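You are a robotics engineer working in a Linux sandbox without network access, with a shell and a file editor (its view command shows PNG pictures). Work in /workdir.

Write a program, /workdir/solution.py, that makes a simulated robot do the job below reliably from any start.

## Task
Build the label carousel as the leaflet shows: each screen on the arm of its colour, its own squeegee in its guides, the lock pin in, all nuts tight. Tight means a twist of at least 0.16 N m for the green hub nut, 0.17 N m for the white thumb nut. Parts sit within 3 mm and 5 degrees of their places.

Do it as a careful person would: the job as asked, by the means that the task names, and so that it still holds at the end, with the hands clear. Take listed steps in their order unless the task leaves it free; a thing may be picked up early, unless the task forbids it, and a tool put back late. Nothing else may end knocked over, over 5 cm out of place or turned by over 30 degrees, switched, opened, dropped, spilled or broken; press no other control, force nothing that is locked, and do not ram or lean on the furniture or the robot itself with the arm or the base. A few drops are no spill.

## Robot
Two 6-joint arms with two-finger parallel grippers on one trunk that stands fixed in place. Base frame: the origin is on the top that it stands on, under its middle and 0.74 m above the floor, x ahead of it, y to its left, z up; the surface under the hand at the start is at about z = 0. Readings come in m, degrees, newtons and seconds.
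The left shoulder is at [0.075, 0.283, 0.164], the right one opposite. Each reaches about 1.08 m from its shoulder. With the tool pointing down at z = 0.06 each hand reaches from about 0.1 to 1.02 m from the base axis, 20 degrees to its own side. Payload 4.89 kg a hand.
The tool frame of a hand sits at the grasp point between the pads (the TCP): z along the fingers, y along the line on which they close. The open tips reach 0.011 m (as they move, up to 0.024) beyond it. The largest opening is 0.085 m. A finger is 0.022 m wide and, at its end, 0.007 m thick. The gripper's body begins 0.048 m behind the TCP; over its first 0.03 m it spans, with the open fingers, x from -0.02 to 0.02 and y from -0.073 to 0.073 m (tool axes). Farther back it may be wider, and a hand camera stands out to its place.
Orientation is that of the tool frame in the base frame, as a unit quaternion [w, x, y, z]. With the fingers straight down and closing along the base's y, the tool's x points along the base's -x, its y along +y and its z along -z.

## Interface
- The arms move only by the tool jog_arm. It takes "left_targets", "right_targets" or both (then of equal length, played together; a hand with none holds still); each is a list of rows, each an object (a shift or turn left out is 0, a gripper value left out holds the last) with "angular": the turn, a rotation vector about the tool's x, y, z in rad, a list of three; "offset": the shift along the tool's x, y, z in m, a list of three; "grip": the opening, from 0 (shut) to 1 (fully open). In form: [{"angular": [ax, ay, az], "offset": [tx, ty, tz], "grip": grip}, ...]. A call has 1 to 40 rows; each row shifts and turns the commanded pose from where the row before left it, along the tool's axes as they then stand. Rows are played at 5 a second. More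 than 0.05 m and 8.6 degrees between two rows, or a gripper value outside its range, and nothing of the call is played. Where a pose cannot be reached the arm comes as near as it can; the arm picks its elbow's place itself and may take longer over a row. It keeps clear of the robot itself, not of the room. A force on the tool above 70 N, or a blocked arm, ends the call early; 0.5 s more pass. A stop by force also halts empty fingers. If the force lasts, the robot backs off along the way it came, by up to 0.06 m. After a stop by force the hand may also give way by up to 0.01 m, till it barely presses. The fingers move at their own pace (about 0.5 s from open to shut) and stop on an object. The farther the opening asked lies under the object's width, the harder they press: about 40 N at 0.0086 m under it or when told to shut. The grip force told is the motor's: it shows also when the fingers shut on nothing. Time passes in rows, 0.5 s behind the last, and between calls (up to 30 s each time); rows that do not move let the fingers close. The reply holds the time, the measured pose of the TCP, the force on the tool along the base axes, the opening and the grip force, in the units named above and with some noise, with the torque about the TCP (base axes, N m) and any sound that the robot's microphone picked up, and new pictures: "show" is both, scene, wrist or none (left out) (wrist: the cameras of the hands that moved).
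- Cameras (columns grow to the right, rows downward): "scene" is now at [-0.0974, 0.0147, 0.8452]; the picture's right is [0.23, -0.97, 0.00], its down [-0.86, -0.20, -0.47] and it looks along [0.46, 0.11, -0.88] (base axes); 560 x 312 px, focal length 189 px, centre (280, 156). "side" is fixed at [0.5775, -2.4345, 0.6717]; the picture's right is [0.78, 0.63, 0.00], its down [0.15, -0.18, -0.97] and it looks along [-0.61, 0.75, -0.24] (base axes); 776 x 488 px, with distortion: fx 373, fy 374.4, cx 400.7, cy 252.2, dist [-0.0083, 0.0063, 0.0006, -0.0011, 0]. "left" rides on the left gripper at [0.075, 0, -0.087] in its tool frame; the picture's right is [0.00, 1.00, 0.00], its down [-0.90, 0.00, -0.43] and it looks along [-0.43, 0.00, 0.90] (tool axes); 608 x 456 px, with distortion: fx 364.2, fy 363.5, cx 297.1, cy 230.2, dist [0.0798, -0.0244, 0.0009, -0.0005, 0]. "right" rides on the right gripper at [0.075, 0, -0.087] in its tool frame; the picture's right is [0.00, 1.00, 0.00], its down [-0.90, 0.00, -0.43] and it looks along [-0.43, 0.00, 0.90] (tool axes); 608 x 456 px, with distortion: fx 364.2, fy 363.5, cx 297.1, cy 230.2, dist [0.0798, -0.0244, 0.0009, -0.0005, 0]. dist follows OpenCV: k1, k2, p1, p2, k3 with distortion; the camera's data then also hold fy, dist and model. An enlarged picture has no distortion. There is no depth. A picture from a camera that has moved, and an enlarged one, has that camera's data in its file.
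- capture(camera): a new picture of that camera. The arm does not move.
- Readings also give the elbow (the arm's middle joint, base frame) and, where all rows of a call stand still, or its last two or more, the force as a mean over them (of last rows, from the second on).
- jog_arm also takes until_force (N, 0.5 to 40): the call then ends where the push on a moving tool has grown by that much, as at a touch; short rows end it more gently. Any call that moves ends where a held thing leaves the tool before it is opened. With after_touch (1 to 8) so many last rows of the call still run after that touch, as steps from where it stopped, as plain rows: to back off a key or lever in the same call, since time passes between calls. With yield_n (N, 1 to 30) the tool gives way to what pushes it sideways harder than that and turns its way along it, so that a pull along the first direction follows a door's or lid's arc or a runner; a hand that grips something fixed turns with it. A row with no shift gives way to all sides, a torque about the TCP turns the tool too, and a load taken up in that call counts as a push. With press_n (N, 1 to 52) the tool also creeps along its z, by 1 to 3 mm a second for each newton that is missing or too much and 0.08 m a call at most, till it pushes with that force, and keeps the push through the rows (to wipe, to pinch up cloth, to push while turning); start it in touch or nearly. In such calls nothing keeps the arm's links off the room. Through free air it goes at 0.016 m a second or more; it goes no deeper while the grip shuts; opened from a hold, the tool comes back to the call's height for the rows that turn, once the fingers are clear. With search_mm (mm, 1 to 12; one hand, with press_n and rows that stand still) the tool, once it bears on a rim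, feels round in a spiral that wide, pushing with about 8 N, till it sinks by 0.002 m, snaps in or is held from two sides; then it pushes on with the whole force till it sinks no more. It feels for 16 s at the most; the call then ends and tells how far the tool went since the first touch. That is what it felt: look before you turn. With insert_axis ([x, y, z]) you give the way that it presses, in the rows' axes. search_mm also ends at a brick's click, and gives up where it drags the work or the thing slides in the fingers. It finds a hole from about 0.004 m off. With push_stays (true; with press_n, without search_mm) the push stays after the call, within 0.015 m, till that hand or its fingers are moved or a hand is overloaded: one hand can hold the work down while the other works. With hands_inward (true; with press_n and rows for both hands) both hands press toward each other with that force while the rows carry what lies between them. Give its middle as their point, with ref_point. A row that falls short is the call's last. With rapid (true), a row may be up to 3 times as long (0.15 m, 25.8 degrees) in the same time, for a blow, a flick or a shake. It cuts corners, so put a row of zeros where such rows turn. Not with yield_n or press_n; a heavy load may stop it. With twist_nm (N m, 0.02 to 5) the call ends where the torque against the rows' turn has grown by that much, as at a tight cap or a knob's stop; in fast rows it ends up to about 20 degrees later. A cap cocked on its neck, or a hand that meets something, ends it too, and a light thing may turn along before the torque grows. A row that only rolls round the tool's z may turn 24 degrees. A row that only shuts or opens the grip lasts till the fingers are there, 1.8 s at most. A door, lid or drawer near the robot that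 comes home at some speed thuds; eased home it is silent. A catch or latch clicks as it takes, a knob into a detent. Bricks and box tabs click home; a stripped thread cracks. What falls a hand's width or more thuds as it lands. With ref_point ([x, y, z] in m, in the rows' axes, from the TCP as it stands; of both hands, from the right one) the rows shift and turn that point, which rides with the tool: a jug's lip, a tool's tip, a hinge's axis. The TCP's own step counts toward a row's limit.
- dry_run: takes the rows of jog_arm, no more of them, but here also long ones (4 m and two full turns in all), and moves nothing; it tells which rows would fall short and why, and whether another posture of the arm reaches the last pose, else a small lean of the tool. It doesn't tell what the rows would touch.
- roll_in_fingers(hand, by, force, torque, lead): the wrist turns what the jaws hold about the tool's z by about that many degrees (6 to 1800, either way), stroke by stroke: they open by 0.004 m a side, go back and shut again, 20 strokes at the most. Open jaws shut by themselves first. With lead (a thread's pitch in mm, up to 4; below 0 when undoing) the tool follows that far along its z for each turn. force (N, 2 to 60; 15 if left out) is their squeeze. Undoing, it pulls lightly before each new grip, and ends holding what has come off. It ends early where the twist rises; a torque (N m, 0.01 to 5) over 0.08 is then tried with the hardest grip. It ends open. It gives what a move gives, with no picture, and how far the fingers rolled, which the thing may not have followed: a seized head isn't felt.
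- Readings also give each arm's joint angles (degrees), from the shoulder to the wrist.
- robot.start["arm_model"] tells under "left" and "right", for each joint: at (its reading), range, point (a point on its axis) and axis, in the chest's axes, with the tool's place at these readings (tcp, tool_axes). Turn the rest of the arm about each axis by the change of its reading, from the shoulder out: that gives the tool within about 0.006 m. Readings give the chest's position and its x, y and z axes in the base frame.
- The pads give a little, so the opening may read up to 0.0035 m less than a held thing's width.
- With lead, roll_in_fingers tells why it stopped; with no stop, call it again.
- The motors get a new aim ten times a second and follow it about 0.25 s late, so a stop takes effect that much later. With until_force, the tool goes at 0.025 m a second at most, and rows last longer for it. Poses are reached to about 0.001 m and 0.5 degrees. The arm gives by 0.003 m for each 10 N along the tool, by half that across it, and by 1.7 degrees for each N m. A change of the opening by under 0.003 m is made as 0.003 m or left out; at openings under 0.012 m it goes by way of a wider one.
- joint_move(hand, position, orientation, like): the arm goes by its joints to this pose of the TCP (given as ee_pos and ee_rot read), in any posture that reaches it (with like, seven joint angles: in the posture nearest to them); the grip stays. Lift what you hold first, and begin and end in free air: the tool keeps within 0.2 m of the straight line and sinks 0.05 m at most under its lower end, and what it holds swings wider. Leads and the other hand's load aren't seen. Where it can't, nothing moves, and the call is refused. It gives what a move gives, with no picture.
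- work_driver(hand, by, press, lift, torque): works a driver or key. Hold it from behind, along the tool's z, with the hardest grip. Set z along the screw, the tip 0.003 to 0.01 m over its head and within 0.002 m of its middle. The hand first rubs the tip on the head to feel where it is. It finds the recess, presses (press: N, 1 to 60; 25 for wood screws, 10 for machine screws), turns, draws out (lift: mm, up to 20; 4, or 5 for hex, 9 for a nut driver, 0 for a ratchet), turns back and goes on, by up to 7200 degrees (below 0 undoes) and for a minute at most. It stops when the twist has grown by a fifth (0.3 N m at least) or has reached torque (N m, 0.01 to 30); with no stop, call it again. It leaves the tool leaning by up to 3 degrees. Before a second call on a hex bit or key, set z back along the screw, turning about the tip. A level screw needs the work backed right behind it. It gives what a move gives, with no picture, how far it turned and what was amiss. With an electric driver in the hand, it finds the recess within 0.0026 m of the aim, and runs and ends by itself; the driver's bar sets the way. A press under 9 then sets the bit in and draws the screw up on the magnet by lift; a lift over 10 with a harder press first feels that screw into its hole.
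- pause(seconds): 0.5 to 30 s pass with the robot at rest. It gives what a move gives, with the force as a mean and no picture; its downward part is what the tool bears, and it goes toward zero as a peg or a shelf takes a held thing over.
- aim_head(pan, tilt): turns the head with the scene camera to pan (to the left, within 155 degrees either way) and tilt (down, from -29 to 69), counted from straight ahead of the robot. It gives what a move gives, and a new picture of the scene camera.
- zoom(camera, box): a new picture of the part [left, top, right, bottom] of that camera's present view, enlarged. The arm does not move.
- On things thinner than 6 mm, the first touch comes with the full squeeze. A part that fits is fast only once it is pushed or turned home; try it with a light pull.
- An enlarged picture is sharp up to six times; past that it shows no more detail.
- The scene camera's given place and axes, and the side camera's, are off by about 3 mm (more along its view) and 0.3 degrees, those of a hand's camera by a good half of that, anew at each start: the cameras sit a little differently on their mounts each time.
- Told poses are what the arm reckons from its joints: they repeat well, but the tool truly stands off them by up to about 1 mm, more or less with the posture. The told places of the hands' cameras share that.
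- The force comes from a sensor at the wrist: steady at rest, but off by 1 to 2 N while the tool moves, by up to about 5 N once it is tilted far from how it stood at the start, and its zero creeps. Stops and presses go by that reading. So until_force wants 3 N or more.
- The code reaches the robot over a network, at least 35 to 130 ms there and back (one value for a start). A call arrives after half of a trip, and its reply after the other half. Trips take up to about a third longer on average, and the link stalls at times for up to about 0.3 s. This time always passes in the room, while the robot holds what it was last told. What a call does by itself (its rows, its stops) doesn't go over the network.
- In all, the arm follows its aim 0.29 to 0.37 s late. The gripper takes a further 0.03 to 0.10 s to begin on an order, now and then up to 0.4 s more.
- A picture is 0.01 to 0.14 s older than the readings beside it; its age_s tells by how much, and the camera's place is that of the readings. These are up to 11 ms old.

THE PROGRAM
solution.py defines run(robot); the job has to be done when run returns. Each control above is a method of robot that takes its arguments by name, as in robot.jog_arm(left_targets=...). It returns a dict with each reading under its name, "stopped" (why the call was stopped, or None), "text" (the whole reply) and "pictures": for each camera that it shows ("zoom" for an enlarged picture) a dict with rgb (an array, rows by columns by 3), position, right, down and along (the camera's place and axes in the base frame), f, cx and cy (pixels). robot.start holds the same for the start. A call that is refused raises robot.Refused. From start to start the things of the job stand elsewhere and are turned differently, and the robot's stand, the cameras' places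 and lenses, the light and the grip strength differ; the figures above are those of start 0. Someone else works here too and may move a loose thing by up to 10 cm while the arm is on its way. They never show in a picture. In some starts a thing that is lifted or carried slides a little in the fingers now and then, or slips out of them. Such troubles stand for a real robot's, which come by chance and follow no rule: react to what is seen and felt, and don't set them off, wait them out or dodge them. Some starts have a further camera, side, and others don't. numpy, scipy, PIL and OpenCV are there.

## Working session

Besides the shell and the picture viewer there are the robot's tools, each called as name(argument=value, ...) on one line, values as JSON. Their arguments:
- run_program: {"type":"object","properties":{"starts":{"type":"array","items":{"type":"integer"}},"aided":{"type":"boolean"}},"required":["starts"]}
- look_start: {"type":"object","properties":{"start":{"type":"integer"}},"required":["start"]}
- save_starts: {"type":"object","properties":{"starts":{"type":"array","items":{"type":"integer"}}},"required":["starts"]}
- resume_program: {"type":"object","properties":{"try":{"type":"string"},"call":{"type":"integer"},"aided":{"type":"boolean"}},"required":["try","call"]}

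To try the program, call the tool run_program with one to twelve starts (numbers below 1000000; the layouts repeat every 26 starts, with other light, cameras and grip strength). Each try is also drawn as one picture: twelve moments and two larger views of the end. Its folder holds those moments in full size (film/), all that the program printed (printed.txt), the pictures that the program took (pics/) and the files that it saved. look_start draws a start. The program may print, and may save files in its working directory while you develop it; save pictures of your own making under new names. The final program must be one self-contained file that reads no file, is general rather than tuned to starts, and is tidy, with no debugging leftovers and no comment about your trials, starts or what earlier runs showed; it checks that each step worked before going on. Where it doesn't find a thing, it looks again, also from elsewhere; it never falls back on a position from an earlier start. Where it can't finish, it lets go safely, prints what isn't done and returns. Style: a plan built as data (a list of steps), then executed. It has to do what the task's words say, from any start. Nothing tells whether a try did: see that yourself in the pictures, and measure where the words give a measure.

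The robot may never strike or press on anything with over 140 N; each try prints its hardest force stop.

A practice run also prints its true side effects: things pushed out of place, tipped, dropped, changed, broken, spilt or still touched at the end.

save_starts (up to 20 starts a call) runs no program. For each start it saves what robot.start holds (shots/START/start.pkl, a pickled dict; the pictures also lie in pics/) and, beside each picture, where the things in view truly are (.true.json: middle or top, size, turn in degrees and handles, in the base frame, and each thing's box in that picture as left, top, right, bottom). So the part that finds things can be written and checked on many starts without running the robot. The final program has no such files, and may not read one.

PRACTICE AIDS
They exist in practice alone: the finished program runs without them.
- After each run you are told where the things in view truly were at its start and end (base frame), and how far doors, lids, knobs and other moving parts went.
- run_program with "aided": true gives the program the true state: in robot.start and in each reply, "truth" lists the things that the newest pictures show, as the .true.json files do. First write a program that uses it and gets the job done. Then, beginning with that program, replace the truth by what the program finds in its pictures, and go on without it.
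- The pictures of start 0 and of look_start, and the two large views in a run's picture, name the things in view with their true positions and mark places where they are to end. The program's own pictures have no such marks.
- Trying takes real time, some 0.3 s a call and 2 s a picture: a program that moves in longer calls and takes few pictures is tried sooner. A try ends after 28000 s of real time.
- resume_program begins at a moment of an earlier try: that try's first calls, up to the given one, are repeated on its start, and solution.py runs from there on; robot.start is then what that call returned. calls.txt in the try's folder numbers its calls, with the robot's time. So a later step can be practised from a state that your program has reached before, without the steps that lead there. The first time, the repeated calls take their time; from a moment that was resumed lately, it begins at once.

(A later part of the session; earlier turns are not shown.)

```bash
cd /workdir && cat dev/x.py && echo ------- && cat dev/r1.py && echo ------- && cat dev/log.py && echo ------ && cat dev/build.py
```

```text
def try_find(job):
    keep=[(p,p.pose) for p in job.mounted()]; b=job.part('base'); before=b.pose
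    job.move_carousel(shift(0.05,-0.04)); job.find_carousel(); log('FIND error',six(inverse(before)@b.pose))
    for p,q in keep: p.pose=q
def run(robot):
    q=round(robot.start['left_joint angles'][0])
    robot=SPY[0]=Spy(robot)
    job=Job(robot,PLAN); steps(job,0); log('END')
    try:
        if len(job.mounted())==19:
            if q in (-3,-8): try_find(job)
            if q==-23:
                for k in (7,13):
                    p=next(p for p in job.parts if p.step is PLAN[k]); p.step=None; log('REDO',k); print('redo',k,job.attempt(PLAN[k]))
            if q==-6:
                p=next(p for p in job.parts if p.step is PLAN[17]); p.step=None; log('DROP')
                poses=next(job.spots(PLATEN.shape,PLATEN.rests[0],job.things()))
                goals=[flat(*poses[0][:2,3],a,0.02)@turn('y',0.45) for a in np.arange(12)*np.pi/6]
                w=job.direct(p,goals,usual_grasp); job.take(w); job.travel(w.arm,w.goal@inverse(w.arm.load_pose)); job.let_go(w.arm)
                try: job.forget(p,'dropped')
                except Trouble: pass
                print('redo',job.attempt(PLAN[17]))
    except Exception: print(traceback.format_exc())
    job.attempt(LAST); log('END2')
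-------
def run(robot):
    robot=SPY[0]=Spy(robot)
    job=Job(robot,PLAN); steps(job,0); job.attempt(LAST); log('END')
-------
import pickle,time,traceback,builtins
np.set_printoptions(precision=2,suppress=True,linewidth=220)
def P(p): return '(%.1f %.1f %.1f yaw %.1f lean %.1f)'%(*(p[:3,3]*1000),yaw_of(p)/DEG,min(lean_of(p),np.pi-lean_of(p))/DEG)
def six(p): return untwist(p)*[1e3,1e3,1e3,57.3,57.3,57.3]
class Spy:
    """counts calls, keeps truth"""
    def __init__(s,robot): s._r=robot; s.start=robot.start; s.n=0; s.truth={}; s.Refused=robot.Refused; s.last=None; s.t=0
    def __getattr__(s,name):
        f=getattr(s._r,name)
        def g(**k):
            if s.n>1500 or s.t>3000: raise SystemExit('dev cap')
            r=f(**k); s.n+=1; s.last=r; s.t=r.get('t',s.t)
            for t in r.get('truth',[]) or []:
                if 'centre' in t: s.truth[t['name']]=t
            if name!='zoom':
                x=' | '.join(l for l in r['text'].splitlines() if not l.startswith(('left_','right_','chest','t:','head','Played','played','left joints allow','right joints allow')))
                if r.get('stopped') and 'as much as was asked' in r['stopped']: x='touch'
                if x: log('     >',name,{a:b for a,b in k.items() if 'targets' not in a and 'axis' not in a},x[:400])
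            return r
        return g
SPY=[None]; LOOKS=[0]
def log(*a):
    with open('log.txt','a') as f: builtins.print('[%d t%.0f c%.0f]'%(SPY[0].n,SPY[0].t,time.process_time()),*a,file=f)
def print(*a): builtins.print('[%d]'%SPY[0].n,*a); log('PRINT',*a)
_look=Arm.look
def look(self,points=None):
    v=_look(self,points); v.n=SPY[0].n
    p=dict(SPY[0].last['pictures']['zoom']); p['rgb']=cv2.imencode('.jpg',p['rgb'][...,::-1],[1,97,cv2.IMWRITE_JPEG_SAMPLING_FACTOR,cv2.IMWRITE_JPEG_SAMPLING_FACTOR_444])[1]
    pickle.dump(dict(p=p,mount=self.mount,tool=self.pose,opening=self.opening,side=self.side,truth=SPY[0].last.get('truth'),load=self.load and (self.load.name,self.load_pose)),open('v%03d.pkl'%v.n,'wb'))
    return v
Arm.look=look
def overlay(name,view,shape,pose,others=()):
    im=np.ascontiguousarray(view.rgb[...,::-1]); m=match_edges(view,shape,pose,MM,others)
    if m:
        for Q,w in zip(view.project(m.points)[0],inliers(m,max(0.8*MM,2*m.pixel))):
            cv2.circle(im,tuple(int(round(c*16)) for c in Q),16,(0,255,0) if w>0.4 else (0,0,255),-1,cv2.LINE_AA,4)
    cv2.imwrite('o%03d_%s.jpg'%(view.n,name.replace(' ','_')),im)
def note(self,what,*a):
    if what=='way':
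        w=a[0]; log('WAY',w.part.name,w.arm.side,'cost %.2f'%w.cost,'pick',P(w.start@w.grasp.tool),'place',P(w.goal@w.grasp.tool))
    elif what=='held':
        f,arm,v=a; c=arm.pose@shift(z=0.015); log('  held score %.2f n %.0f'%(f.score,f.count),'change in tool',six(inverse(c)@f.pose@inverse(arm.pose@arm.load_pose)@c),'opening %.1f'%(arm.opening*1e3)); overlay('held',v,arm.load.shape,f.pose)
    elif what=='host':
        f,host,vs=a; log('  host',host.name,'score %.2f n %.0f'%(f.score,f.count),P(f.pose),'change',six(inverse(host.pose)@f.pose),len(vs),'views')
        for v in vs: overlay('host',v,host.shape,f.pose,self.things(host))
    elif what=='lower':
        arm,home=a; log('  lower off',(arm.pose[:3,3]-home[:3,3])*1e3,'F',arm.force,'M',arm.moment,'open %.1f'%(arm.opening*1e3))
    elif what=='placed':
        f,part,v,tg=a; log('  placed',part.name,'score %.2f n %.0f'%(f.score,f.count),P(f.pose),'target',P(tg)); overlay('placed',v,part.shape,f.pose,self.things(part))
    elif what=='home': pickle.dump((a[0],[(x.load and self.parts.index(x.load),x.load_pose,x.grasp) for x in self.arms]),open('home.pkl','wb')); save_state(self,'home')
    else: log(what,*a)
Job.note=note
_conv=convincing
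def convincing(view,shape,found,others=(),expected=False):
    ok=_conv(view,shape,found,others,expected); name=[k for k in KINDS if KINDS[k].shape is shape][0]
    log('  check',name,P(found.pose),'score %.2f n %.0f col %.2f'%(found.score,found.count,colour_error(view,shape,found.pose,others)),'OK' if ok else 'no')
    overlay(name,view,shape,found.pose,others); return ok
_skew=Job.skew
def skew(self,s):
    a=_skew(self,s); log('SKEW',s.name,'%.2f'%(a/DEG)); return a
Job.skew=skew
_cal=calibrate
def calibrate(views,shape,pose):
    m,f=_cal(views,shape,pose); log('mount',six(m),'rack',P(f.pose),'score %.2f'%f.score,len(views)); return m,f
def save_state(job,tag):
    pickle.dump(dict(room=job.room,parts=[(p.name,p.pose,p.rest and [r is p.rest for r in KINDS[p.name].rests].index(True),p.step and [s is p.step for s in PLAN].index(True)) for p in job.parts],mounts=[a.mount for a in job.arms],leaflets=job.leaflets),open('state_%s.pkl'%tag,'wb')); log('STATE',tag)
def load_state(job,f):
    s=pickle.load(open(f,'rb')); job.room=s['room']; job.leaflets=s.get('leaflets',[LEAFLET_STAND])
    job.parts=[Part(n,p,None if r is None else KINDS[n].rests[r],None if k is None else PLAN[k]) for n,p,r,k in s['parts']]
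    for a,m in zip(job.arms,s['mounts']): a.mount=m
def resumed(robot,start,state=None,call=0):
    """job from a resumed moment"""
    s0=pickle.load(open('/workdir/shots/%d/start.pkl'%(start%26),'rb')); s=dict(robot.start)
    s['arm_model']=s0['arm_model']; s['pictures']=s0['pictures']; s.setdefault('chest position',s0['chest position'])
    robot=SPY[0]=Spy(robot); robot.start=s; robot.n=call
    if 'left_ee_pos' not in s: s.update({k:v for k,v in robot.pause(seconds=0.5).items() if k!='pictures'})
    job=Job(robot,PLAN)
    if state: load_state(job,'/workdir/runs/'+state)
    return robot,job
def show(arm,what=''): log(what,P(arm.pose),'open %.1f'%(arm.opening*1e3),'F',arm.force,'M',np.round(arm.moment,3).tolist(),'q6 %.0f'%(arm.joints[5]/DEG))
def steps(job,first,last=99):
    try:
        for i,step in enumerate(PLAN):
            if first<=i<=last:
                save_state(job,i)
                if not job.attempt(step): print('FAILED',i,step.part); break
        save_state(job,'end')
    except Exception: print(traceback.format_exc())
def holding(job,run):
    home,loads=pickle.load(open('/workdir/runs/%s/home.pkl'%run,'rb'))
    for a,(k,p,w) in zip(job.arms,loads):
        if k is not None: a.load,a.load_pose,a.grasp=job.parts[k],p,w; return a,home
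------
import glob,sys
src=''.join(open(f).read() for f in sorted(glob.glob('/workdir/src/*.py')))
for f in sys.argv[1:]: src+='\n\n'+open('/workdir/dev/'+f).read()
open('/workdir/solution.py','w').write(src); compile(src,'s','exec'); print(src.count('\n'),'lines')
```

```bash
cd /workdir && cat src/00_head.py src/10_shapes.py src/15_kit.py
```

```text
"""Build the label carousel from its kit with two arms and their hand cameras.

Parts are described as a few boxes and cylinders.  The same description serves to
find them in pictures, to measure them by their edges, and to plan moves round them.
The job itself is the list PLAN near the end of the file.
"""
import itertools
import re
from collections import Counter, namedtuple
from copy import copy
from dataclasses import dataclass

import cv2
import numpy as np
from scipy import fft, ndimage
from scipy.spatial.transform import Rotation

MM = 1e-3
DEG = np.pi / 180
UP = np.array([0.0, 0.0, 1.0])


class Trouble(Exception):
    """A step did not go as it should; it may be tried again."""


# ---------------------------------------------------------------- poses (4 x 4 matrices)

def shift(x=0.0, y=0.0, z=0.0):
    pose = np.eye(4)
    pose[:3, 3] = x, y, z
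    return pose


def turn(axis, angle):
    """Rotation about the x, y or z axis."""
    i, j = {"x": (1, 2), "y": (2, 0), "z": (0, 1)}[axis]
    pose = np.eye(4)
    pose[i, i] = pose[j, j] = np.cos(angle)
    pose[j, i] = np.sin(angle)
    pose[i, j] = -pose[j, i]
    return pose


def flat(x, y, yaw=0.0, z=0.0):
    """Pose of something that stands level."""
    return shift(x, y, z) @ turn("z", yaw)


def twist(six):
    """Pose from a shift and a rotation vector."""
    pose = shift(*six[:3])
    pose[:3, :3] = Rotation.from_rotvec(six[3:]).as_matrix()
    return pose


def untwist(pose):
    return np.r_[pose[:3, 3], Rotation.from_matrix(pose[:3, :3]).as_rotvec()]


def inverse(pose):
    back = np.eye(4)
    back[:3, :3] = pose[:3, :3].T
    back[:3, 3] = -pose[:3, :3].T @ pose[:3, 3]
    return back


def apply(pose, points):
    return np.asarray(points) @ pose[:3, :3].T + pose[:3, 3]


def yaw_of(pose):
    return np.arctan2(pose[1, 0], pose[0, 0])


def lean_of(pose):
    """Angle between a pose's z axis and the vertical, upward."""
    return np.arccos(np.clip(pose[2, 2], -1, 1))


def wrap(angle):
    return (angle + np.pi) % (2 * np.pi) - np.pi


def norm(vectors):
    return np.sqrt(np.einsum("...i,...i", vectors, vectors))


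def unit(vectors):
    return vectors / np.maximum(norm(vectors), 1e-12)[..., None]


def raised(pose, height):
    return shift(z=height) @ pose


def apart(a, b):
    """Level distance between two poses."""
    return float(norm(a[:2, 3] - b[:2, 3]))


# ---------------------------------------------------------------- shapes

Solid = namedtuple("Solid", "round centre half colour trust")


def box(x0, x1, y0, y1, z0, z1, colour=None, trust=1.0):
    """A box, in mm.  One without height is a mark on a face; trust weighs its edges."""
    low, high = np.array([x0, y0, z0]) * MM, np.array([x1, y1, z1]) * MM
    return Solid(False, (low + high) / 2, np.abs(high - low) / 2, colour, trust)


def disc(x, y, radius, z0, z1, colour=None, trust=1.0):
    """An upright cylinder, in mm.  One without height is a mark or the mouth of a hole."""
    centre = np.array([x, y, (z0 + z1) / 2]) * MM
    return Solid(True, centre, np.array([radius, radius, (z1 - z0) / 2]) * MM, colour, trust)


def quarter_turned(solid, quarters):
    """The solid after so many quarter turns about the z axis."""
    rotation = turn("z", quarters * np.pi / 2)[:3, :3].round()
    return solid._replace(centre=rotation @ solid.centre, half=np.abs(rotation @ solid.half))


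def rim(solid, height, spacing):
    """Points, tangents and outward normals round a solid at one height."""
    if solid.round:
        count = max(20, int(2 * np.pi * solid.half[0] / spacing))
        angle = (np.arange(count) + 0.5) * 2 * np.pi / count
        out = np.c_[np.cos(angle), np.sin(angle), np.zeros(count)]
        points = out * solid.half[0]
    else:
        points, out = [], []
        for i, sign in itertools.product((0, 1), (-1, 1)):
            count = max(2, int(2 * solid.half[1 - i] / spacing))
            side = np.zeros((count, 3))
            side[:, 1 - i] = ((np.arange(count) + 0.5) / count * 2 - 1) * solid.half[1 - i]
            side[:, i] = sign * solid.half[i]
            points.append(side)
            out.append(np.tile(np.eye(3)[i] * sign, (count, 1)))
        points, out = np.vstack(points), np.vstack(out)
    return points + [*solid.centre[:2], height], np.cross(UP, out), out


class Shape:
    """A rigid thing made of solids, in its own frame."""

    def __init__(self, solids, spacing=1.5 * MM):
        self.solids, self.spacing = solids, spacing
        self.bodies = [s for s in solids if s.half[2] > 0]
        self.centres = np.array([s.centre for s in self.bodies])
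        self.halves = np.array([s.half for s in self.bodies])
        self.rounds = np.array([s.round for s in self.bodies])
        self.low = (self.centres - self.halves).min(0)
        self.high = (self.centres + self.halves).max(0)
        self.middle = (self.low + self.high) / 2
        self.radius = float(norm(self.high - self.middle))
        self.corners = np.array(list(itertools.product(*zip(self.low, self.high))))
        self.surround = self.corners + 8 * MM * np.sign(self.corners - self.middle)  # with some room to spare
        self.paint = {}  # for each colour, points on the top faces that show it
        for number, solid in enumerate(solids):
            if solid.colour:
                earlier = self.paint.get(solid.colour, np.zeros((0, 3)))
                self.paint[solid.colour] = np.vstack([earlier, self._open_face(solid, solids[number + 1:])])

    @staticmethod
    def _open_face(solid, others):
        """Points on a solid's top that none of the others stands on."""
        grid = np.array(list(itertools.product(np.linspace(-0.9, 0.9, 11), np.linspace(-0.9, 0.9, 11), [1])))
        points = solid.centre + solid.half * (grid[norm(grid[:, :2]) < 0.92] if solid.round else grid)
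        for other in others:
            if abs(other.centre[2] - other.half[2] - solid.centre[2] - solid.half[2]) < MM:
                gap = np.abs(points - other.centre)[:, :2] / (other.half[:2] + 0.4 * MM)
                points = points[(norm(gap) if other.round else gap.max(1)) > 1]
        return points

    def distances(self, points):
        """Signed distance of each body (first axis) from each point."""
        column = (-1,) + (1,) * (np.ndim(points) - 1)
        x, y, z = (np.abs(points[..., i] - self.centres[:, i].reshape(column)) for i in range(3))
        x[self.rounds] = np.sqrt(x[self.rounds] ** 2 + y[self.rounds] ** 2)
        y[self.rounds] = -1.0
        x, y, z = (offset - half.reshape(column) for offset, half in zip((x, y, z), self.halves.T))
        outside = np.sqrt(np.maximum(x, 0) ** 2 + np.maximum(y, 0) ** 2 + np.maximum(z, 0) ** 2)
        return outside + np.minimum(np.maximum(np.maximum(x, y), z), 0)

    def distance(self, points):
        return self.distances(points).min(0)

    def hides(self, eye, points, slack=0.3 * MM):
        """Which points lie behind or inside a body, seen from the eye."""
        start = eye - self.centres
        way = (points - eye)[:, None, :] + 1e-12
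        half = self.halves - slack
        a, b = (-half - start) / way, (half - start) / way
        near, far = np.minimum(a, b), np.maximum(a, b)
        speed = (way[..., :2] ** 2).sum(-1)
        closest = -(way[..., :2] * start[:, :2]).sum(-1) / speed
        inside = closest ** 2 - ((start[:, :2] ** 2).sum(-1) - half[:, 0] ** 2) / speed
        chord = np.where(inside > 0, np.sqrt(np.abs(inside)), -1.0)
        enter = np.where(self.rounds, closest - chord, near[..., :2].max(-1))
        leave = np.where(self.rounds, closest + chord, far[..., :2].min(-1))
        enter, leave = np.maximum(enter, near[..., 2]), np.minimum(leave, far[..., 2])
        return ((enter < leave) & (enter < 1) & (leave > 0)).any(-1)

    def edges(self, eye):
        """Rows of point, tangent and trust for the edges seen from the eye."""
        rows = []
        for s in (s for s in self.solids if s.trust):
            bottom, top = s.centre[2] - s.half[2], s.centre[2] + s.half[2]
            lines = [(*rim(s, top, self.spacing), s.trust)]
            if top > bottom:
                lines.append((*rim(s, bottom, self.spacing), s.trust * 0.3))
                lines += [(*line, s.trust * 0.7) for line in self._uprights(s, eye, bottom, top)]
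            for points, tangents, out, trust in lines:
                free = ~self._buried(s, points + 0.3 * MM * (out - UP))
                rows.append(np.c_[points, tangents, np.full(len(points), trust)][free])
        rows = np.vstack(rows)
        return rows[~self.hides(eye, rows[:, :3])]

    def _uprights(self, solid, eye, bottom, top):
        """The vertical edges of a box, or the outline of a cylinder's wall."""
        if solid.round:
            toward = eye[:2] - solid.centre[:2]
            if norm(toward) < 1.5 * solid.half[0]:
                return
            bearing, spread = np.arctan2(*toward[::-1]), np.arccos(solid.half[0] / norm(toward))
            outs = [(np.cos(bearing + s), np.sin(bearing + s), 0) for s in (-spread, spread)]
        else:
            outs = [(x, y, 0) for x in (-1, 1) for y in (-1, 1)]
        count = max(2, int((top - bottom) / self.spacing))
        heights = bottom + (np.arange(count) + 0.5) / count * (top - bottom)
        for out in np.array(outs):
            foot = solid.centre * [1, 1, 0] + out * solid.half
            yield foot + heights[:, None] * UP, np.tile(UP, (count, 1)), out

    def _buried(self, solid, points):
        """Which points lie in another body of the solid's colour, so that no edge shows."""
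        alike = np.array([b is not solid and b.colour == solid.colour for b in self.bodies])
        if solid.half[2] == 0 or not alike.any():
            return np.zeros(len(points), bool)
        return self.distances(points)[alike].min(0) < 0


# ---------------------------------------------------------------- the kit

# A place for the pads: its point on the resting part, the lowest the tips may go and the width (in mm),
# the hand's heading and its leans from the vertical (in degrees), and how much it is disliked.
Grip = namedtuple("Grip", "x y floor width heading leans cost", defaults=(0, (0, 12, 24, 36), 0.0))
SPARE = 1.0  # a grip that is disliked this much serves only to get a part out of an awkward place
# A way to lie on the bench: the part's pose over a level frame, the height at which it is
# searched for, how many turns look the same (0: all) and where it can be gripped.
Rest = namedtuple("Rest", "pose level symmetry grips")
Kind = namedtuple("Kind", "shape symmetry rests")


def spare(x, y, floor, width, heading=0):
    return Grip(x, y, floor, width, heading, (0, 15, 30, 43, 55), SPARE)


def upright(solids, level, symmetry, grips, spacing=1.5):
    return Kind(Shape(solids, spacing * MM), symmetry, [Rest(np.eye(4), level * MM, symmetry, grips)])


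def washer(radius, colour):
    solids = [disc(0, 0, radius, 0, 8, colour), disc(0, 0, 6.4, 8, 8)]
    grips = [Grip(0, 0, 1.5, 2 * radius, 0, (0, 12, 24)), spare(0, 0, 1.5, 2 * radius)]
    return upright(solids, 8, 0, grips, spacing=1)


def knurled_nut(radius, neck, insert, bore, colour):
    solids = [disc(0, 0, neck, 0, 5, colour, 0.3), disc(0, 0, radius - 0.3, 5, 14.1, colour, 0.3),
              disc(0, 0, insert, 15, 15, "brass", 2), disc(0, 0, bore, 15, 15, "dark", 2)]
    return upright(solids, 15, 0, [Grip(0, 0, 4.5, 2 * radius), spare(0, 0, 2, 2 * radius)], spacing=1)


def screen(colour):
    """A screen, with its origin where the spindle will be."""
    solids = [box(31, 78, -12, 12, 0, 16, colour), box(78, 87, -42, 42, 0, 16, "wood"),
              box(169, 178, -42, 42, 0, 16, "wood"), box(87, 169, -42, -33, 0, 16, "wood"),
              box(87, 169, 33, 42, 0, 16, "wood"), box(86, 170, -34, 34, 0, 2, trust=0),
              disc(40, 0, 3.35, 16, 16, trust=2), disc(60, 0, 3.35, 16, 16, trust=2)]
    solids += [box(x - 1.5, x + 1.5, side * 22, side * 33, 16, 27, trust=0.3)
               for x in (153.2, 167.8) for side in (-1, 1)]
    grips = [Grip(x, 0, 3, 24, 0, cost=cost) for x, cost in ((63, 0), (55, 0.2), (46, 0.5))]
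    grips += [spare(x, 0, 3, 24) for x in (42, 62)] + [spare(116, y, 5, 9) for y in (-37.5, 37.5)]
    grips += [spare(x, y, 5, 9, 90) for x, y in ((82.5, -28), (82.5, 28), (173.5, 0))]
    return upright(solids, 16, 1, grips, spacing=2)


def squeegee(colour):
    """A squeegee stands in its rack; one that has fallen lies on its face."""
    shape = Shape([box(-2, 2, -25, 25, 30, 44, colour, 0), box(-5, 5, -31.5, 31.5, 8, 54),
                   box(-2, 2, -31.5, 31.5, 0, 8, trust=0)])
    lying = Rest(shift(z=5 * MM) @ turn("y", np.pi / 2), 10 * MM, 1,
                 [Grip(40, 0, 1.5, 63, 0, (45, 54)), spare(32, 0, 1.5, 63)])
    standing = Rest(np.eye(4), 54 * MM, 2, [Grip(0, 0, 33, 63), Grip(0, 0, 38, 10, 90, cost=0.9)])
    return Kind(shape, 2, [standing, lying])


COLOURS = ("yellow", "red", "blue", "black")  # the rotor's arms, a quarter turn apart
LOCK = 25.5  # x and y of the lock pin's hole, in the rotor and in the base

BASE = upright(
    [box(-50, 172, -50, 50, 0, 9, "slate", 0.4), box(98, 158, -13, 13, 9, 45.5, "slate", 0.4),
     disc(0, 0, 15, 9, 46, "slate"), disc(0, 0, 6, 46, 79.5), disc(0, 0, 4, 79.5, 93, trust=0.5),
     disc(0, 0, 3, 94.5, 94.5), disc(LOCK, LOCK, 7, 9, 53, "slate"), disc(LOCK, LOCK, 3.4, 53, 53, trust=2),
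     disc(108, 0, 3, 45.5, 53), disc(148, 0, 3, 45.5, 53)],
    9, 1, [Grip(110, 0, 20, 26, 0)], spacing=2)
ROTOR = upright(
    [disc(0, 0, 48, 0, 8, "metal", 0.4), disc(0, 0, 12, 8, 20, "metal"), disc(0, 0, 6.25, 20, 20, trust=2),
     disc(LOCK, LOCK, 3.45, 8, 8, "dark", 2)]
    + [quarter_turned(solid, k) for k, colour in enumerate(COLOURS) for solid in (
        box(30, 77, -15, 15, 0, 8, "metal"), box(15, 30, -9, 9, 8, 8, colour), box(66, 75, -13, 13, 8, 8, colour),
        disc(40, 0, 3, 8, 24, trust=0.4), disc(60, 0, 3, 8, 33, trust=0.4))],
    8, 1, [Grip(0, 0, 9.5, 23, 22.5 + 45 * k, (0, 12, 24)) for k in range(4)], spacing=2)
PLATEN = upright([box(-40, 40, -28, 28, 0, 12, "white"), disc(-20, 0, 3.5, 12, 12, trust=2),
                  disc(20, 0, 3.5, 12, 12, trust=2)],
                 12, 2, [Grip(0, 0, 2, 56), spare(0, 0, 2, 80, 90), *(spare(x, 0, 2, 56) for x in (-26, 0, 26))])
PIN = Kind(
    Shape([disc(0, 0, 5, 4, 9, "orange", 0), disc(0, 0, 7, 0, 16, trust=0.5), disc(0, 0, 7, 0, 0, trust=1.5),
           disc(0, 0, 6, 16, 17, trust=0.5), disc(0, 0, 3, -17, 0, trust=0.6), disc(0, 0, 1.9, -19, -17, trust=0),
           disc(0, 0, 1.9, -19, -19)], MM),
    0, [Rest(shift(z=7 * MM) @ turn("y", -np.pi / 2), 7 * MM, 1,
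             [Grip(-12, 0, 1.5, 14, 0, (0, 24, 45, 54)), *(spare(x, 0, 1.5, 14) for x in (-19, -9, 1)),
              *(spare(1, y, 1.5, 36, 90) for y in (-6, 0, 6))])])
KINDS = {"base": BASE, "rotor": ROTOR, "platen": PLATEN, "lock pin": PIN,
         "bearing ring": washer(16, "brass"), "collar": washer(13, "white"),
         "hub nut": knurled_nut(17, 9, 6.4, 4.25, "green"), "thumb nut": knurled_nut(12, 8, 5.4, 3.25, "white"),
         **{f"{colour} screen": screen(colour) for colour in COLOURS},
         **{f"{colour} squeegee": squeegee(colour) for colour in COLOURS}}

# The work place, in the frame of the squeegee rack, which is screwed to the bench.
SLOTS = (-51, -17, 17, 51)
RACK = upright([box(x - 5, x + 5, -31.5, 31.5, 28, 60, colour)
                for x, colour in zip(SLOTS, ("red", "black", "yellow", "blue"))], 60, 1, [])
BENCH = (-557 * MM, 290 * MM), (-200 * MM, 600 * MM)  # x and y range in which parts can lie
MAT = (-430 * MM, 90 * MM), (-60 * MM, 540 * MM)  # and in which they may be laid down
TABLE = Shape([box(-1500, 1500, -1500, 1500, -100, 0)])
CLUTTER = Shape([box(-1500, 1500, -1500, 1500, -100, 40)])  # loose parts anywhere stay below this
WALLS = Shape([box(-1500, 500, 617, 900, -100, 1500), box(303, 600, -1500, 900, -100, 1500),
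               box(-305, -205, 596, 620, 400, 505)])  # left wall, front wall, light switch
FIXTURES = [Shape([solid]) for solid in (
    box(-72, 72, -36, 36, 0, 28),  # the rack
    box(-126, -74, 374, 398, 0, 18),  # the pin's stand
    box(-161, -7, -198, -55, 0, 30),  # the neighbouring kit: tubes, starters, feet, box
    box(-220, -166, -600, -192, 0, 60), box(-274, -250, -600, -178, 0, 28), box(-145, 45, -750, -218, 0, 60))]
LEAFLET = Shape([box(152 * k / 10, 192, -210, 210, 0, 26.5 * (k + 1)) for k in range(10)])
LEAFLET_STAND, OTHER_LEAFLET = flat(94 * MM, 279 * MM), flat(94 * MM, -376 * MM)  # this kit's one stands loose
PAGE, PAGE_SLOPE = Shape([box(0, 300, -210, 210, -1, 0)], 4 * MM), turn("y", -60 * DEG)
```

```bash
cd /workdir && cat src/20_arm.py src/40_hands.py
```

```text
# ---------------------------------------------------------------- the arms' geometry

UPPER_ARM, FOREARM, SHOULDER_SIDE, WRIST_SIDE, WRIST_OUT, TOOL = 0.425, 0.392, 0.138, 0.134, 0.1, 0.242
FULL_OPENING = 0.085
# An arm is a row of capsules: three for the shoulder and upper arm, two for the elbow, three for the forearm and
# three for the wrist.  Each has a radius, and is covered by so many balls.  The hand comes after them.
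LINK_RADII = np.array([72, 83, 50, 91, 65, 65, 42, 64, 42, 42, 42]) * MM
LINK_BALLS = [(link, t) for link, count in enumerate((4, 3, 12, 2, 3, 3, 11, 3, 6, 6, 7))
              for t in np.linspace(0, 1, count)]
ELBOW, FOREARMS, WRIST, HAND = 3, 5, 8, 11
FEET, FOOT_RADIUS = np.array([[0.06, -0.42], [0.06, 0.42]]), 0.094
ROBOT_FRAME = [
    *(Shape([disc(x, y, 76, 0, 246), disc(x, y, FOOT_RADIUS / MM, 24, 77)]) for x, y in FEET / MM),
    Shape([disc(0, 0, 52, 0, 90), box(-120, 76, -29, 29, 78, 108)]),  # the trunk
    Shape([disc(-13 * k, 0, 28, 108 + 55 * k, 165 + 55 * k) for k in range(12)]  # the slanting mast with the head
          + [box(-190, -50, -70, 70, 770, 920)])]
PARKING = {"left": np.array([80, -3, 24, 21, 90, 0]) * DEG, "right": np.array([-20, -5, 80, 75, 90, -20]) * DEG}
POINTING_DOWN = turn("y", np.pi)
CAMERA = shift(0.075, 0, -0.087) @ turn("y", -25.5 * DEG) @ turn("z", np.pi / 2)  # in the tool's frame


def tip_reach(opening):
    """How far the finger tips reach beyond the TCP; they swing forward as they shut."""
    return np.sqrt(0.0575 ** 2 - (opening / 2 - 0.0055) ** 2) - 0.0333


def finger_shape(opening):
    """The fingers as they block the hand camera's view, in the tool's frame."""
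    w, tip = opening / 2 / MM, tip_reach(opening) / MM
    return Shape([box(-x, x, side * (w + y0), side * (w + y1), tip - z0, tip - z1) for side in (-1, 1)
                  for x, y0, y1, z0, z1 in ((12.2, -1.2, 8.5, 39, -1.2), (9, 7, 15, 45, 5), (16, -1, 35, 60, 38))])


def hand_balls(opening):
    """Rows of centre, radius and wanted clearance that cover the hand, in the tool's frame."""
    opening = min(opening, FULL_OPENING)
    w, tip = opening / 2 / MM, tip_reach(opening) / MM
    half = [(x, w + 3.5, tip - z, 3.7, 0.6) for x in (-7.5, -2.5, 2.5, 7.5) for z in (4, 9, 15, 21, 27, 33)]
    half += [(x, w + y, tip, 0, 0.6) for x in (-11, 0, 11) for y in (0, 7)]
    half += [(x, w + 10, tip - z, 3.8, 1) for x in (-4, 4) for z in range(10, 41, 6)]
    half += [(x, w + y, tip - 49, 9, 3) for x in (-6, 6) for y in (7, 16, 25)]
    half += [(x, w + 25 + t * (36 - w), tip - 49 - t * (tip + 30), 13, 4) for x in (-7, 7) for t in (0.3, 0.65, 1)]
    half += [(0, 20, -68, 22, 4), (0, 30, -88, 22, 4), (-43, 8, -91, 17, 4), (-43, 8, -110, 17, 4)]
    rows = half + [(x, -y, z, r, c) for x, y, z, r, c in half]
    rows += [(0, 0, -118, 42, 4), (0, 0, -145, 40, 4), (52, 0, -115, 10, 4), (82, 0, -99, 24, 4)]
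    return np.array(rows) * MM


def load_balls(shape, pose):
    """The same for a thing that is held at the given pose in the tool's frame."""
    points = [rim(s, s.centre[2] + sign * s.half[2], 15 * MM)[0][::2 if s.round else 1]
              for s in shape.bodies if s.half.max() > 5 * MM for sign in (-1, 1)]
    points = apply(pose, np.vstack(points))
    points = points[::len(points) // 120 + 1]
    return np.c_[points, np.tile([0, -0.5 * MM], (len(points), 1))]


def segment_distances(points, ends):
    """Distances (poses, segments, points) from points (poses, points, 3) to segments (poses, segments, 2, 3)."""
    start, way = ends[:, :, 0], ends[:, :, 1] - ends[:, :, 0]
    columns, length = points.transpose(0, 2, 1), norm(way)[..., None]
    along = (way @ columns - (way * start).sum(-1)[..., None]) / length
    squared = norm(points)[:, None] ** 2 - 2 * start @ columns + norm(start)[..., None] ** 2
    return np.sqrt(np.abs(squared - along ** 2 + (along - np.clip(along, 0, length)) ** 2))


class Chain:
    """Kinematics of one arm, elbow up and wrist outward.  The right arm mirrors the left."""

    def __init__(self, model, chest):
        foot = np.add(model["point"][0], chest)
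        self.mirror = np.array([1.0, np.sign(foot[1]), 1.0])
        self.foot = foot * self.mirror
        self.low, self.high = np.delete(model["range"], 2, axis=0).T * DEG + [[4 * DEG], [-4 * DEG]]
        self.low[[2, 4]] = 14 * DEG, 20 * DEG  # keep away from the stretched elbow and wrist
        self.high[4] = 160 * DEG
        self.refused = []  # postures that the robot has said it cannot take

    @staticmethod
    def _plane(heading):
        c, s, zero = np.cos(heading), np.sin(heading), np.zeros_like(heading)
        return np.stack([c, s, zero], -1), np.stack([-s, c, zero], -1)

    def forward(self, joints):
        """The capsules' end points (n, 11, 2, 3) and the tool's poses (n, 4, 4)."""
        q = np.atleast_2d(joints).T[..., None]
        out, side = self._plane(-q[0, :, 0])
        upper, fore, pitch = (np.sin(a) * out + np.cos(a) * UP for a in (q[1], q[1] + q[2], q[1] + q[2] - q[3]))
        ahead = np.cross(side, pitch)
        shoulder = self.foot - SHOULDER_SIDE * side
        elbow = shoulder + UPPER_ARM * upper
        bend = elbow + 0.131 * side
        wrist = bend + FOREARM * fore
        knuckle = wrist - 0.127 * side
        centre = knuckle + WRIST_OUT * ahead
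        z = -np.sin(q[4]) * pitch - np.cos(q[4]) * side
        x = -np.cos(q[5]) * ahead + np.sin(q[5]) * np.cross(z, ahead)
        links = np.stack([self.foot - 0.04 * side, shoulder, shoulder - 0.005 * upper, shoulder + 0.045 * upper,
                          shoulder + 0.08 * upper, elbow - 0.08 * upper,
                          elbow - 0.034 * upper - 0.012 * side, elbow - 0.032 * upper - 0.012 * side,
                          elbow, bend - 0.008 * side, bend - 0.008 * side, bend - 0.008 * side + 0.065 * fore,
                          bend + 0.08 * fore, wrist - 0.08 * fore, wrist - 0.065 * fore, wrist, wrist, knuckle,
                          knuckle - 0.02 * ahead, centre, centre - 0.02 * z, centre + 0.09 * z], 1)
        tools = np.tile(np.eye(4), (len(z), 1, 1))
        x, z = x * self.mirror, z * self.mirror
        tools[:, :3] = np.stack([x, np.cross(z, x), z, centre * self.mirror + TOOL * z], -1)
        return (links * self.mirror).reshape(len(z), -1, 2, 3), tools

    def solve(self, tools):
        """Joint angles (n, 6) for tool poses; not a number where there are none."""
        tools = np.reshape(tools, (-1, 4, 4))
        x, z = tools[:, :3, 0] * self.mirror, tools[:, :3, 2] * self.mirror
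        centre = tools[:, :3, 3] * self.mirror - TOOL * z - self.foot
        with np.errstate(invalid="ignore"):
            heading = np.arctan2(centre[:, 1], centre[:, 0]) + np.arcsin(WRIST_SIDE / norm(centre[:, :2]))
            out, side = self._plane(heading)
            pitch = np.arctan2(-(z * out).sum(1), -z[:, 2])
            ahead = np.cos(pitch)[:, None] * out - np.sin(pitch)[:, None] * UP
            wrist = centre - WRIST_OUT * ahead
            r, h = (wrist * out).sum(1), wrist[:, 2]
            elbow = np.arccos((r * r + h * h - UPPER_ARM ** 2 - FOREARM ** 2) / (2 * UPPER_ARM * FOREARM))
            lift = np.arctan2(r, h) - np.arctan2(FOREARM * np.sin(elbow), UPPER_ARM + FOREARM * np.cos(elbow))
            swing = np.arccos(-(z * side).sum(1))
        roll = np.arctan2((np.cross(ahead, x) * z).sum(1), -(ahead * x).sum(1))
        return np.c_[-wrap(heading), lift, elbow, lift + elbow - pitch, swing, roll]

    def margin(self, joints):
        """By what angle postures lie within the joints' ranges, with the wrist well ahead of the foot."""
        q = np.atleast_2d(joints)
        ahead = (UPPER_ARM * np.sin(q[:, 1]) + FOREARM * np.sin(q[:, 1] + q[:, 2])
                 + WRIST_OUT * np.cos(q[:, 1] + q[:, 2] - q[:, 3]))
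        refused = [np.abs((q - posture) * [1, 1, 1, 0.6, 0.6, 0.2]).max(1) - 5 * DEG for posture in self.refused]
        return np.column_stack([q - self.low, self.high - q, (ahead - 0.06) / UPPER_ARM, *refused]).min(1)


# ---------------------------------------------------------------- clearance and paths

PLENTY = 0.04  # clearance beyond which nothing is measured
LINK_CLEARANCE = 8 * MM


class Space:
    """Where one arm can go, with a given hand, among (shape, pose) obstacles and the other arm."""

    def __init__(self, chain, hand, obstacles, other_arm):
        self.chain, self.hand, self.other_arm = chain, hand, other_arm
        self.obstacles = [(shape, inverse(pose), apply(pose, shape.corners)) for shape, pose in obstacles]
        self.link, self.along = (np.array(column) for column in zip(*LINK_BALLS))
        self.radii = np.r_[LINK_RADII[self.link] + LINK_CLEARANCE, hand[:, 3] + hand[:, 4]]
        # The shoulder swings low over the bench, and cannot get past a tall thing there.
        self.swings = np.linspace(PARKING["left"][0], -np.pi, 66)
        shoulders = chain.forward(np.c_[self.swings, np.zeros((66, 5))])[0][:, 1, 0]
        gaps = [shape.distance(apply(back, shoulders)) for shape, back, corners in self.obstacles
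                if 0.065 < corners[:, 2].max() < 0.15 and shape not in (*ROBOT_FRAME, CLUTTER)]
        gaps = np.min([*gaps, np.ones(66)], axis=0) - LINK_RADII[1] - LINK_CLEARANCE / 2
        self.passage = np.minimum.accumulate(gaps)

    def clearance(self, joints, berth=0.0):
        """Clearance to spare in each posture; the hand keeps a further berth from everything."""
        joints = np.atleast_2d(joints)
        passage = np.interp(-joints[:, 0], -self.swings, self.passage)
        spare = np.nan_to_num(np.minimum(self.chain.margin(joints) * UPPER_ARM, passage), nan=-1.0)
        allowed = np.flatnonzero(spare > -PLENTY)
        for first in range(0, len(allowed), 100):
            batch = allowed[first:first + 100]
            spare[batch] = np.minimum(spare[batch], self._clearance(joints[batch], berth))
        return spare

    def _clearance(self, joints, berth):
        links, tools = self.chain.forward(joints)
        t = self.along[:, None]
        points = np.concatenate([links[:, self.link, 0] * (1 - t) + links[:, self.link, 1] * t,
                                 self.hand[:, :3] @ tools[:, :3, :3].transpose(0, 2, 1) + tools[:, None, :3, 3]], 1)
        link = np.r_[self.link, np.full(len(self.hand), HAND)]
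        radii = self.radii + berth * (link == HAND)
        spare = np.full(points.shape[:2], PLENTY)
        centres = np.ascontiguousarray(np.moveaxis(points, 2, 0))
        low, high = centres - radii - PLENTY, centres + radii + PLENTY
        for shape, back, corners in self.obstacles:
            near = (link >= ELBOW) | (shape not in (*ROBOT_FRAME, CLUTTER))
            for axis in range(3):
                near = near & (low[axis] < corners[:, axis].max()) & (high[axis] > corners[:, axis].min())
            if near.any():
                gaps = shape.distance(apply(back, points[near])) - np.broadcast_to(radii, near.shape)[near]
                spare[near] = np.minimum(spare[near], gaps)
        ends, thickness = self.other_arm
        for first, others, sizes in ((0, ends[None], thickness + 15 * MM),
                                     (WRIST + 1, links[:, :FOREARMS], LINK_RADII[:FOREARMS]),
                                     (HAND, links[:, FOREARMS:WRIST], LINK_RADII[FOREARMS:WRIST] - 4 * MM)):
            chosen = link >= first
            gaps = (segment_distances(points[:, chosen], others) - sizes[:, None]).min(1) - self.radii[chosen]
            spare[:, chosen] = np.minimum(spare[:, chosen], gaps - 6 * MM * (link[chosen] == HAND))
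        return spare.min(1)

    def clear_lines(self, starts, ends, count, least=0.0):
        """Which straight moves of the tool keep more than the least clearance at so many points."""
        starts, ends = np.broadcast_arrays(np.reshape(starts, (-1, 4, 4)), np.reshape(ends, (-1, 4, 4)))
        first = self.chain.solve(starts)
        clear = self.clearance(first) > least
        for t in np.linspace(1, 0, count, endpoint=False):
            if clear.any():
                joints = self.chain.solve(starts[clear] * (1 - t) + ends[clear] * t)
                clear[clear] = (np.abs(joints - first[clear]).max(1) < 70 * DEG) & (self.clearance(joints) > least)
        return clear

    def passable(self, a, b, berth):
        """Whether the joints can go straight from a to b."""
        count = int(np.abs((b - a) * [1, 1, 1, 0.6, 0.6, 0.3]).max() / (1.5 * DEG)) + 2
        between = np.linspace(a, b, count)
        return all((self.clearance(part, berth) > 0).all() for part in (between[2::5], between))

    def path(self, start, goal, berth=10 * MM):
        """Postures that lead from start to goal by straight moves of the joints, or None."""
        if self.passable(start, goal, berth):
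            return [start, goal]
        random = np.random.default_rng(0)
        trees = [[(start, None)], [(goal, None)]]
        low = np.maximum(np.minimum(start, goal) - 50 * DEG, self.chain.low)
        high = np.minimum(np.maximum(start, goal) + 50 * DEG, self.chain.high)
        for attempt in range(400):
            here, there = trees[attempt % 2], trees[1 - attempt % 2]
            aim = random.uniform(low, high)
            if not self._grow(here, aim, berth, 1):
                continue
            if self._grow(there, here[-1][0], berth, 20) and np.allclose(there[-1][0], here[-1][0]):
                return self._shorten(self._branch(trees[0])[::-1] + self._branch(trees[1])[1:], berth)
        return None

    def _grow(self, tree, aim, berth, strides):
        """Extend a search tree from its nearest node toward aim; tell whether it grew."""
        node, size = int(np.argmin([norm(q - aim) for q, _ in tree])), len(tree)
        for _ in range(strides):
            q = tree[node][0]
            further = q + (aim - q) * min(1.0, 30 * DEG / max(norm(aim - q), 1e-9))
            if not self.passable(q, further, berth):
                break
            tree.append((further, node))
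            node = len(tree) - 1
            if np.allclose(further, aim):
                break
        return len(tree) > size

    @staticmethod
    def _branch(tree):
        postures, node = [], len(tree) - 1
        while node is not None:
            posture, node = tree[node]
            postures.append(posture)
        return postures

    def _shorten(self, postures, berth):
        kept, i = [postures[0]], 0
        while i < len(postures) - 1:
            i = next(j for j in range(len(postures) - 1, i, -1)
                     if j == i + 1 or self.passable(postures[i], postures[j], berth))
            kept.append(postures[i])
        return kept


# ---------------------------------------------------------------- driving an arm

STRIDE, SWING = 0.04, 7.5 * DEG  # the most that the tool moves and turns in a row


def line(start, goal, stride=STRIDE):
    """Poses, a row apart, on the straight way from start to goal."""
    way, rotation = goal[:3, 3] - start[:3, 3], untwist(inverse(start) @ goal)[3:]
    count = int(max(norm(way) / stride, norm(rotation) / (SWING * min(1.0, stride / (10 * MM))))) + 1
    return [shift(*t * way) @ start @ twist(np.r_[0, 0, 0, t * rotation]) for t in np.arange(1, count + 1) / count]


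class Arm:
    """One arm with its hand and its camera."""

    def __init__(self, robot, side):
        self.robot, self.side = robot, side
        self.chain = Chain(robot.start["arm_model"][side], robot.start["chest position"])
        self.blank = View(robot.start["pictures"][side])
        self.mount = None  # the camera's true pose in its told one, once that is measured
        self.load, self.load_pose = None, None  # the part in the hand, and its pose in the tool's frame
        self.grasp, self.offers = None, 0  # how the load was taken; how often it may still be brought to its seat
        self._read(robot.start)

    def _read(self, reply):
        w, x, y, z = reply[f"{self.side}_ee_rot"]
        self.pose = shift(*reply[f"{self.side}_ee_pos"])
        self.pose[:3, :3] = Rotation.from_quat([x, y, z, w]).as_matrix()
        self.joints = np.delete(reply[f"{self.side}_joint angles"], 2) * DEG
        self.opening = min(reply[f"{self.side}_opening"], FULL_OPENING)
        self.force, self.moment = (np.array(reply[f"{self.side}_{name}"]) for name in ("ft_force", "moment"))
        return reply

    def jog(self, rows, **options):
        """Play rows; tell why they were stopped, if they were."""
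        for first in range(0, len(rows), 40):
            reply = self._read(self.robot.jog_arm(**{f"{self.side}_targets": rows[first:first + 40]}, **options))
            if reply["stopped"]:
                return reply["stopped"]
        return None

    def rows(self, poses):
        steps = [untwist(inverse(a) @ b).tolist() for a, b in zip([self.pose, *poses], poses)]
        return [{"offset": step[:3], "angular": step[3:]} for step in steps]

    def follow(self, poses, **options):
        """Move through poses and come to rest."""
        return self.jog(self.rows(poses) + [{}, {}], **options)

    def accepts(self, poses):
        """Ask the robot whether it can follow poses, and remember where it cannot."""
        poses = poses[::-(len(poses) // 40 + 1)][::-1]
        try:
            text = self.robot.dry_run(**{f"{self.side}_targets": self.rows(poses)})["text"]
        except self.robot.Refused:  # too long a way to be asked about
            return True
        short = re.search(r"fall short: row (\d+(, \d+)*)", text)
        if short:
            self.chain.refused += [*self.chain.solve([poses[int(row) - 1] for row in short[1].split(", ")[:6]])]
        return not short

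    def reach(self, poses):
        """Follow poses through free air, and make sure of having arrived."""
        stopped = self.follow(poses)
        if not stopped and 3 * MM < norm(self.pose[:3, 3] - poses[-1][:3, 3]) < 20 * MM:  # it had been bearing a load
            stopped = self.follow(line(self.pose, poses[-1]))
        miss = untwist(inverse(self.pose) @ poses[-1])
        if stopped or norm(miss[:3]) > 6 * MM or norm(miss[3:]) > 3 * DEG:
            raise Trouble(f"the {self.side} arm did not get where it was sent ({stopped or 'out of reach'})")

    def glide(self, goal, stride=STRIDE):
        self.reach(line(self.pose, goal, stride))

    def settle(self, goal, stride=15 * MM):
        """Glide to a pose and make up for what is left over."""
        self.glide(goal, stride)
        if norm(self.pose[:3, 3] - goal[:3, 3]) > 0.45 * MM:
            self.glide(goal)

    def feel(self, goal, stride, force):
        """Go toward a pose until something pushes back; tell whether it did."""
        if not self.accepts(line(self.pose, goal, 3 * stride)):
            self.offers = 0
            raise Trouble(f"the {self.side} arm would meet the robot")
        return self.follow(line(self.pose, goal, stride), until_force=force) is not None

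    def press(self, force, rows, **options):
        """Push straight down for so many rows."""
        self.jog([{}] * rows, press_n=force, insert_axis=(-UP @ self.pose[:3, :3]).tolist(), **options)

    def grip(self, opening):
        self.jog([{"grip": float(np.clip(opening / FULL_OPENING, 0, 1))}])

    def rest(self, seconds=0.5):
        self._read(self.robot.pause(seconds=seconds))

    def spin(self, angle, pitch=0.0, **options):
        """Turn the hand about its axis, along a thread of the given pitch."""
        count = int(abs(angle) / (23 * DEG)) + 1
        row = {"angular": [0, 0, angle / count], "offset": [0, 0, pitch * angle / count / (2 * np.pi)]}
        return self.jog([row] * count + [{}], **options)

    def roll(self, angle, **options):
        return self._read(self.robot.roll_in_fingers(hand=self.side, by=angle, **options))

    def sweep(self, postures):
        """Tool poses, a row apart, along straight moves of the joints; they pause at each corner."""
        poses = []
        for a, b in zip(postures, postures[1:]):
            tools = self.chain.forward(np.linspace(a, b, 400))[1]
            shifts, turns = (norm(np.diff(part, axis=0).reshape(399, -1)) for part in (tools[:, :3, 3], tools[:, :3, :3]))
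            progress = np.cumsum(np.maximum(shifts / STRIDE, turns / np.sqrt(2) / SWING))
            marks = np.linspace(0, progress[-1], int(progress[-1]) + 2)[1:-1]
            poses += [*tools[np.searchsorted(progress, marks)], tools[-1], tools[-1]]
        return poses

    def foresee(self, pose):
        """A view without a picture, as the camera would have it with the tool at this pose."""
        view = copy(self.blank)
        view.pose, view.blockers = pose @ CAMERA, [(finger_shape(self.opening), pose)]
        if self.load:
            view.blockers.append((self.load.shape, pose @ self.load_pose))
        return view

    def look(self, points=None):
        """A picture from the hand's camera: all of it, or enlarged round the given points."""
        size = self.blank.size
        low, high = np.zeros(2), size
        if points is not None:
            pixels = self.foresee(self.pose).project(points)[0]
            low, high = np.clip(pixels.min(0) - 12, 0, size), np.clip(pixels.max(0) + 12, 0, size)
            span = size * max(((high - low) / size).max(), 1 / 5)
            low = np.clip((low + high - span) / 2, 0, size - span)
            high = low + span
        reply = self.robot.zoom(camera=self.side, box=[int(edge) for edge in (*low, *high)])
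        view = View(reply["pictures"]["zoom"], np.eye(4) if self.mount is None else self.mount)
        view.blockers = [(finger_shape(self.opening), self.pose)]
        return view
```

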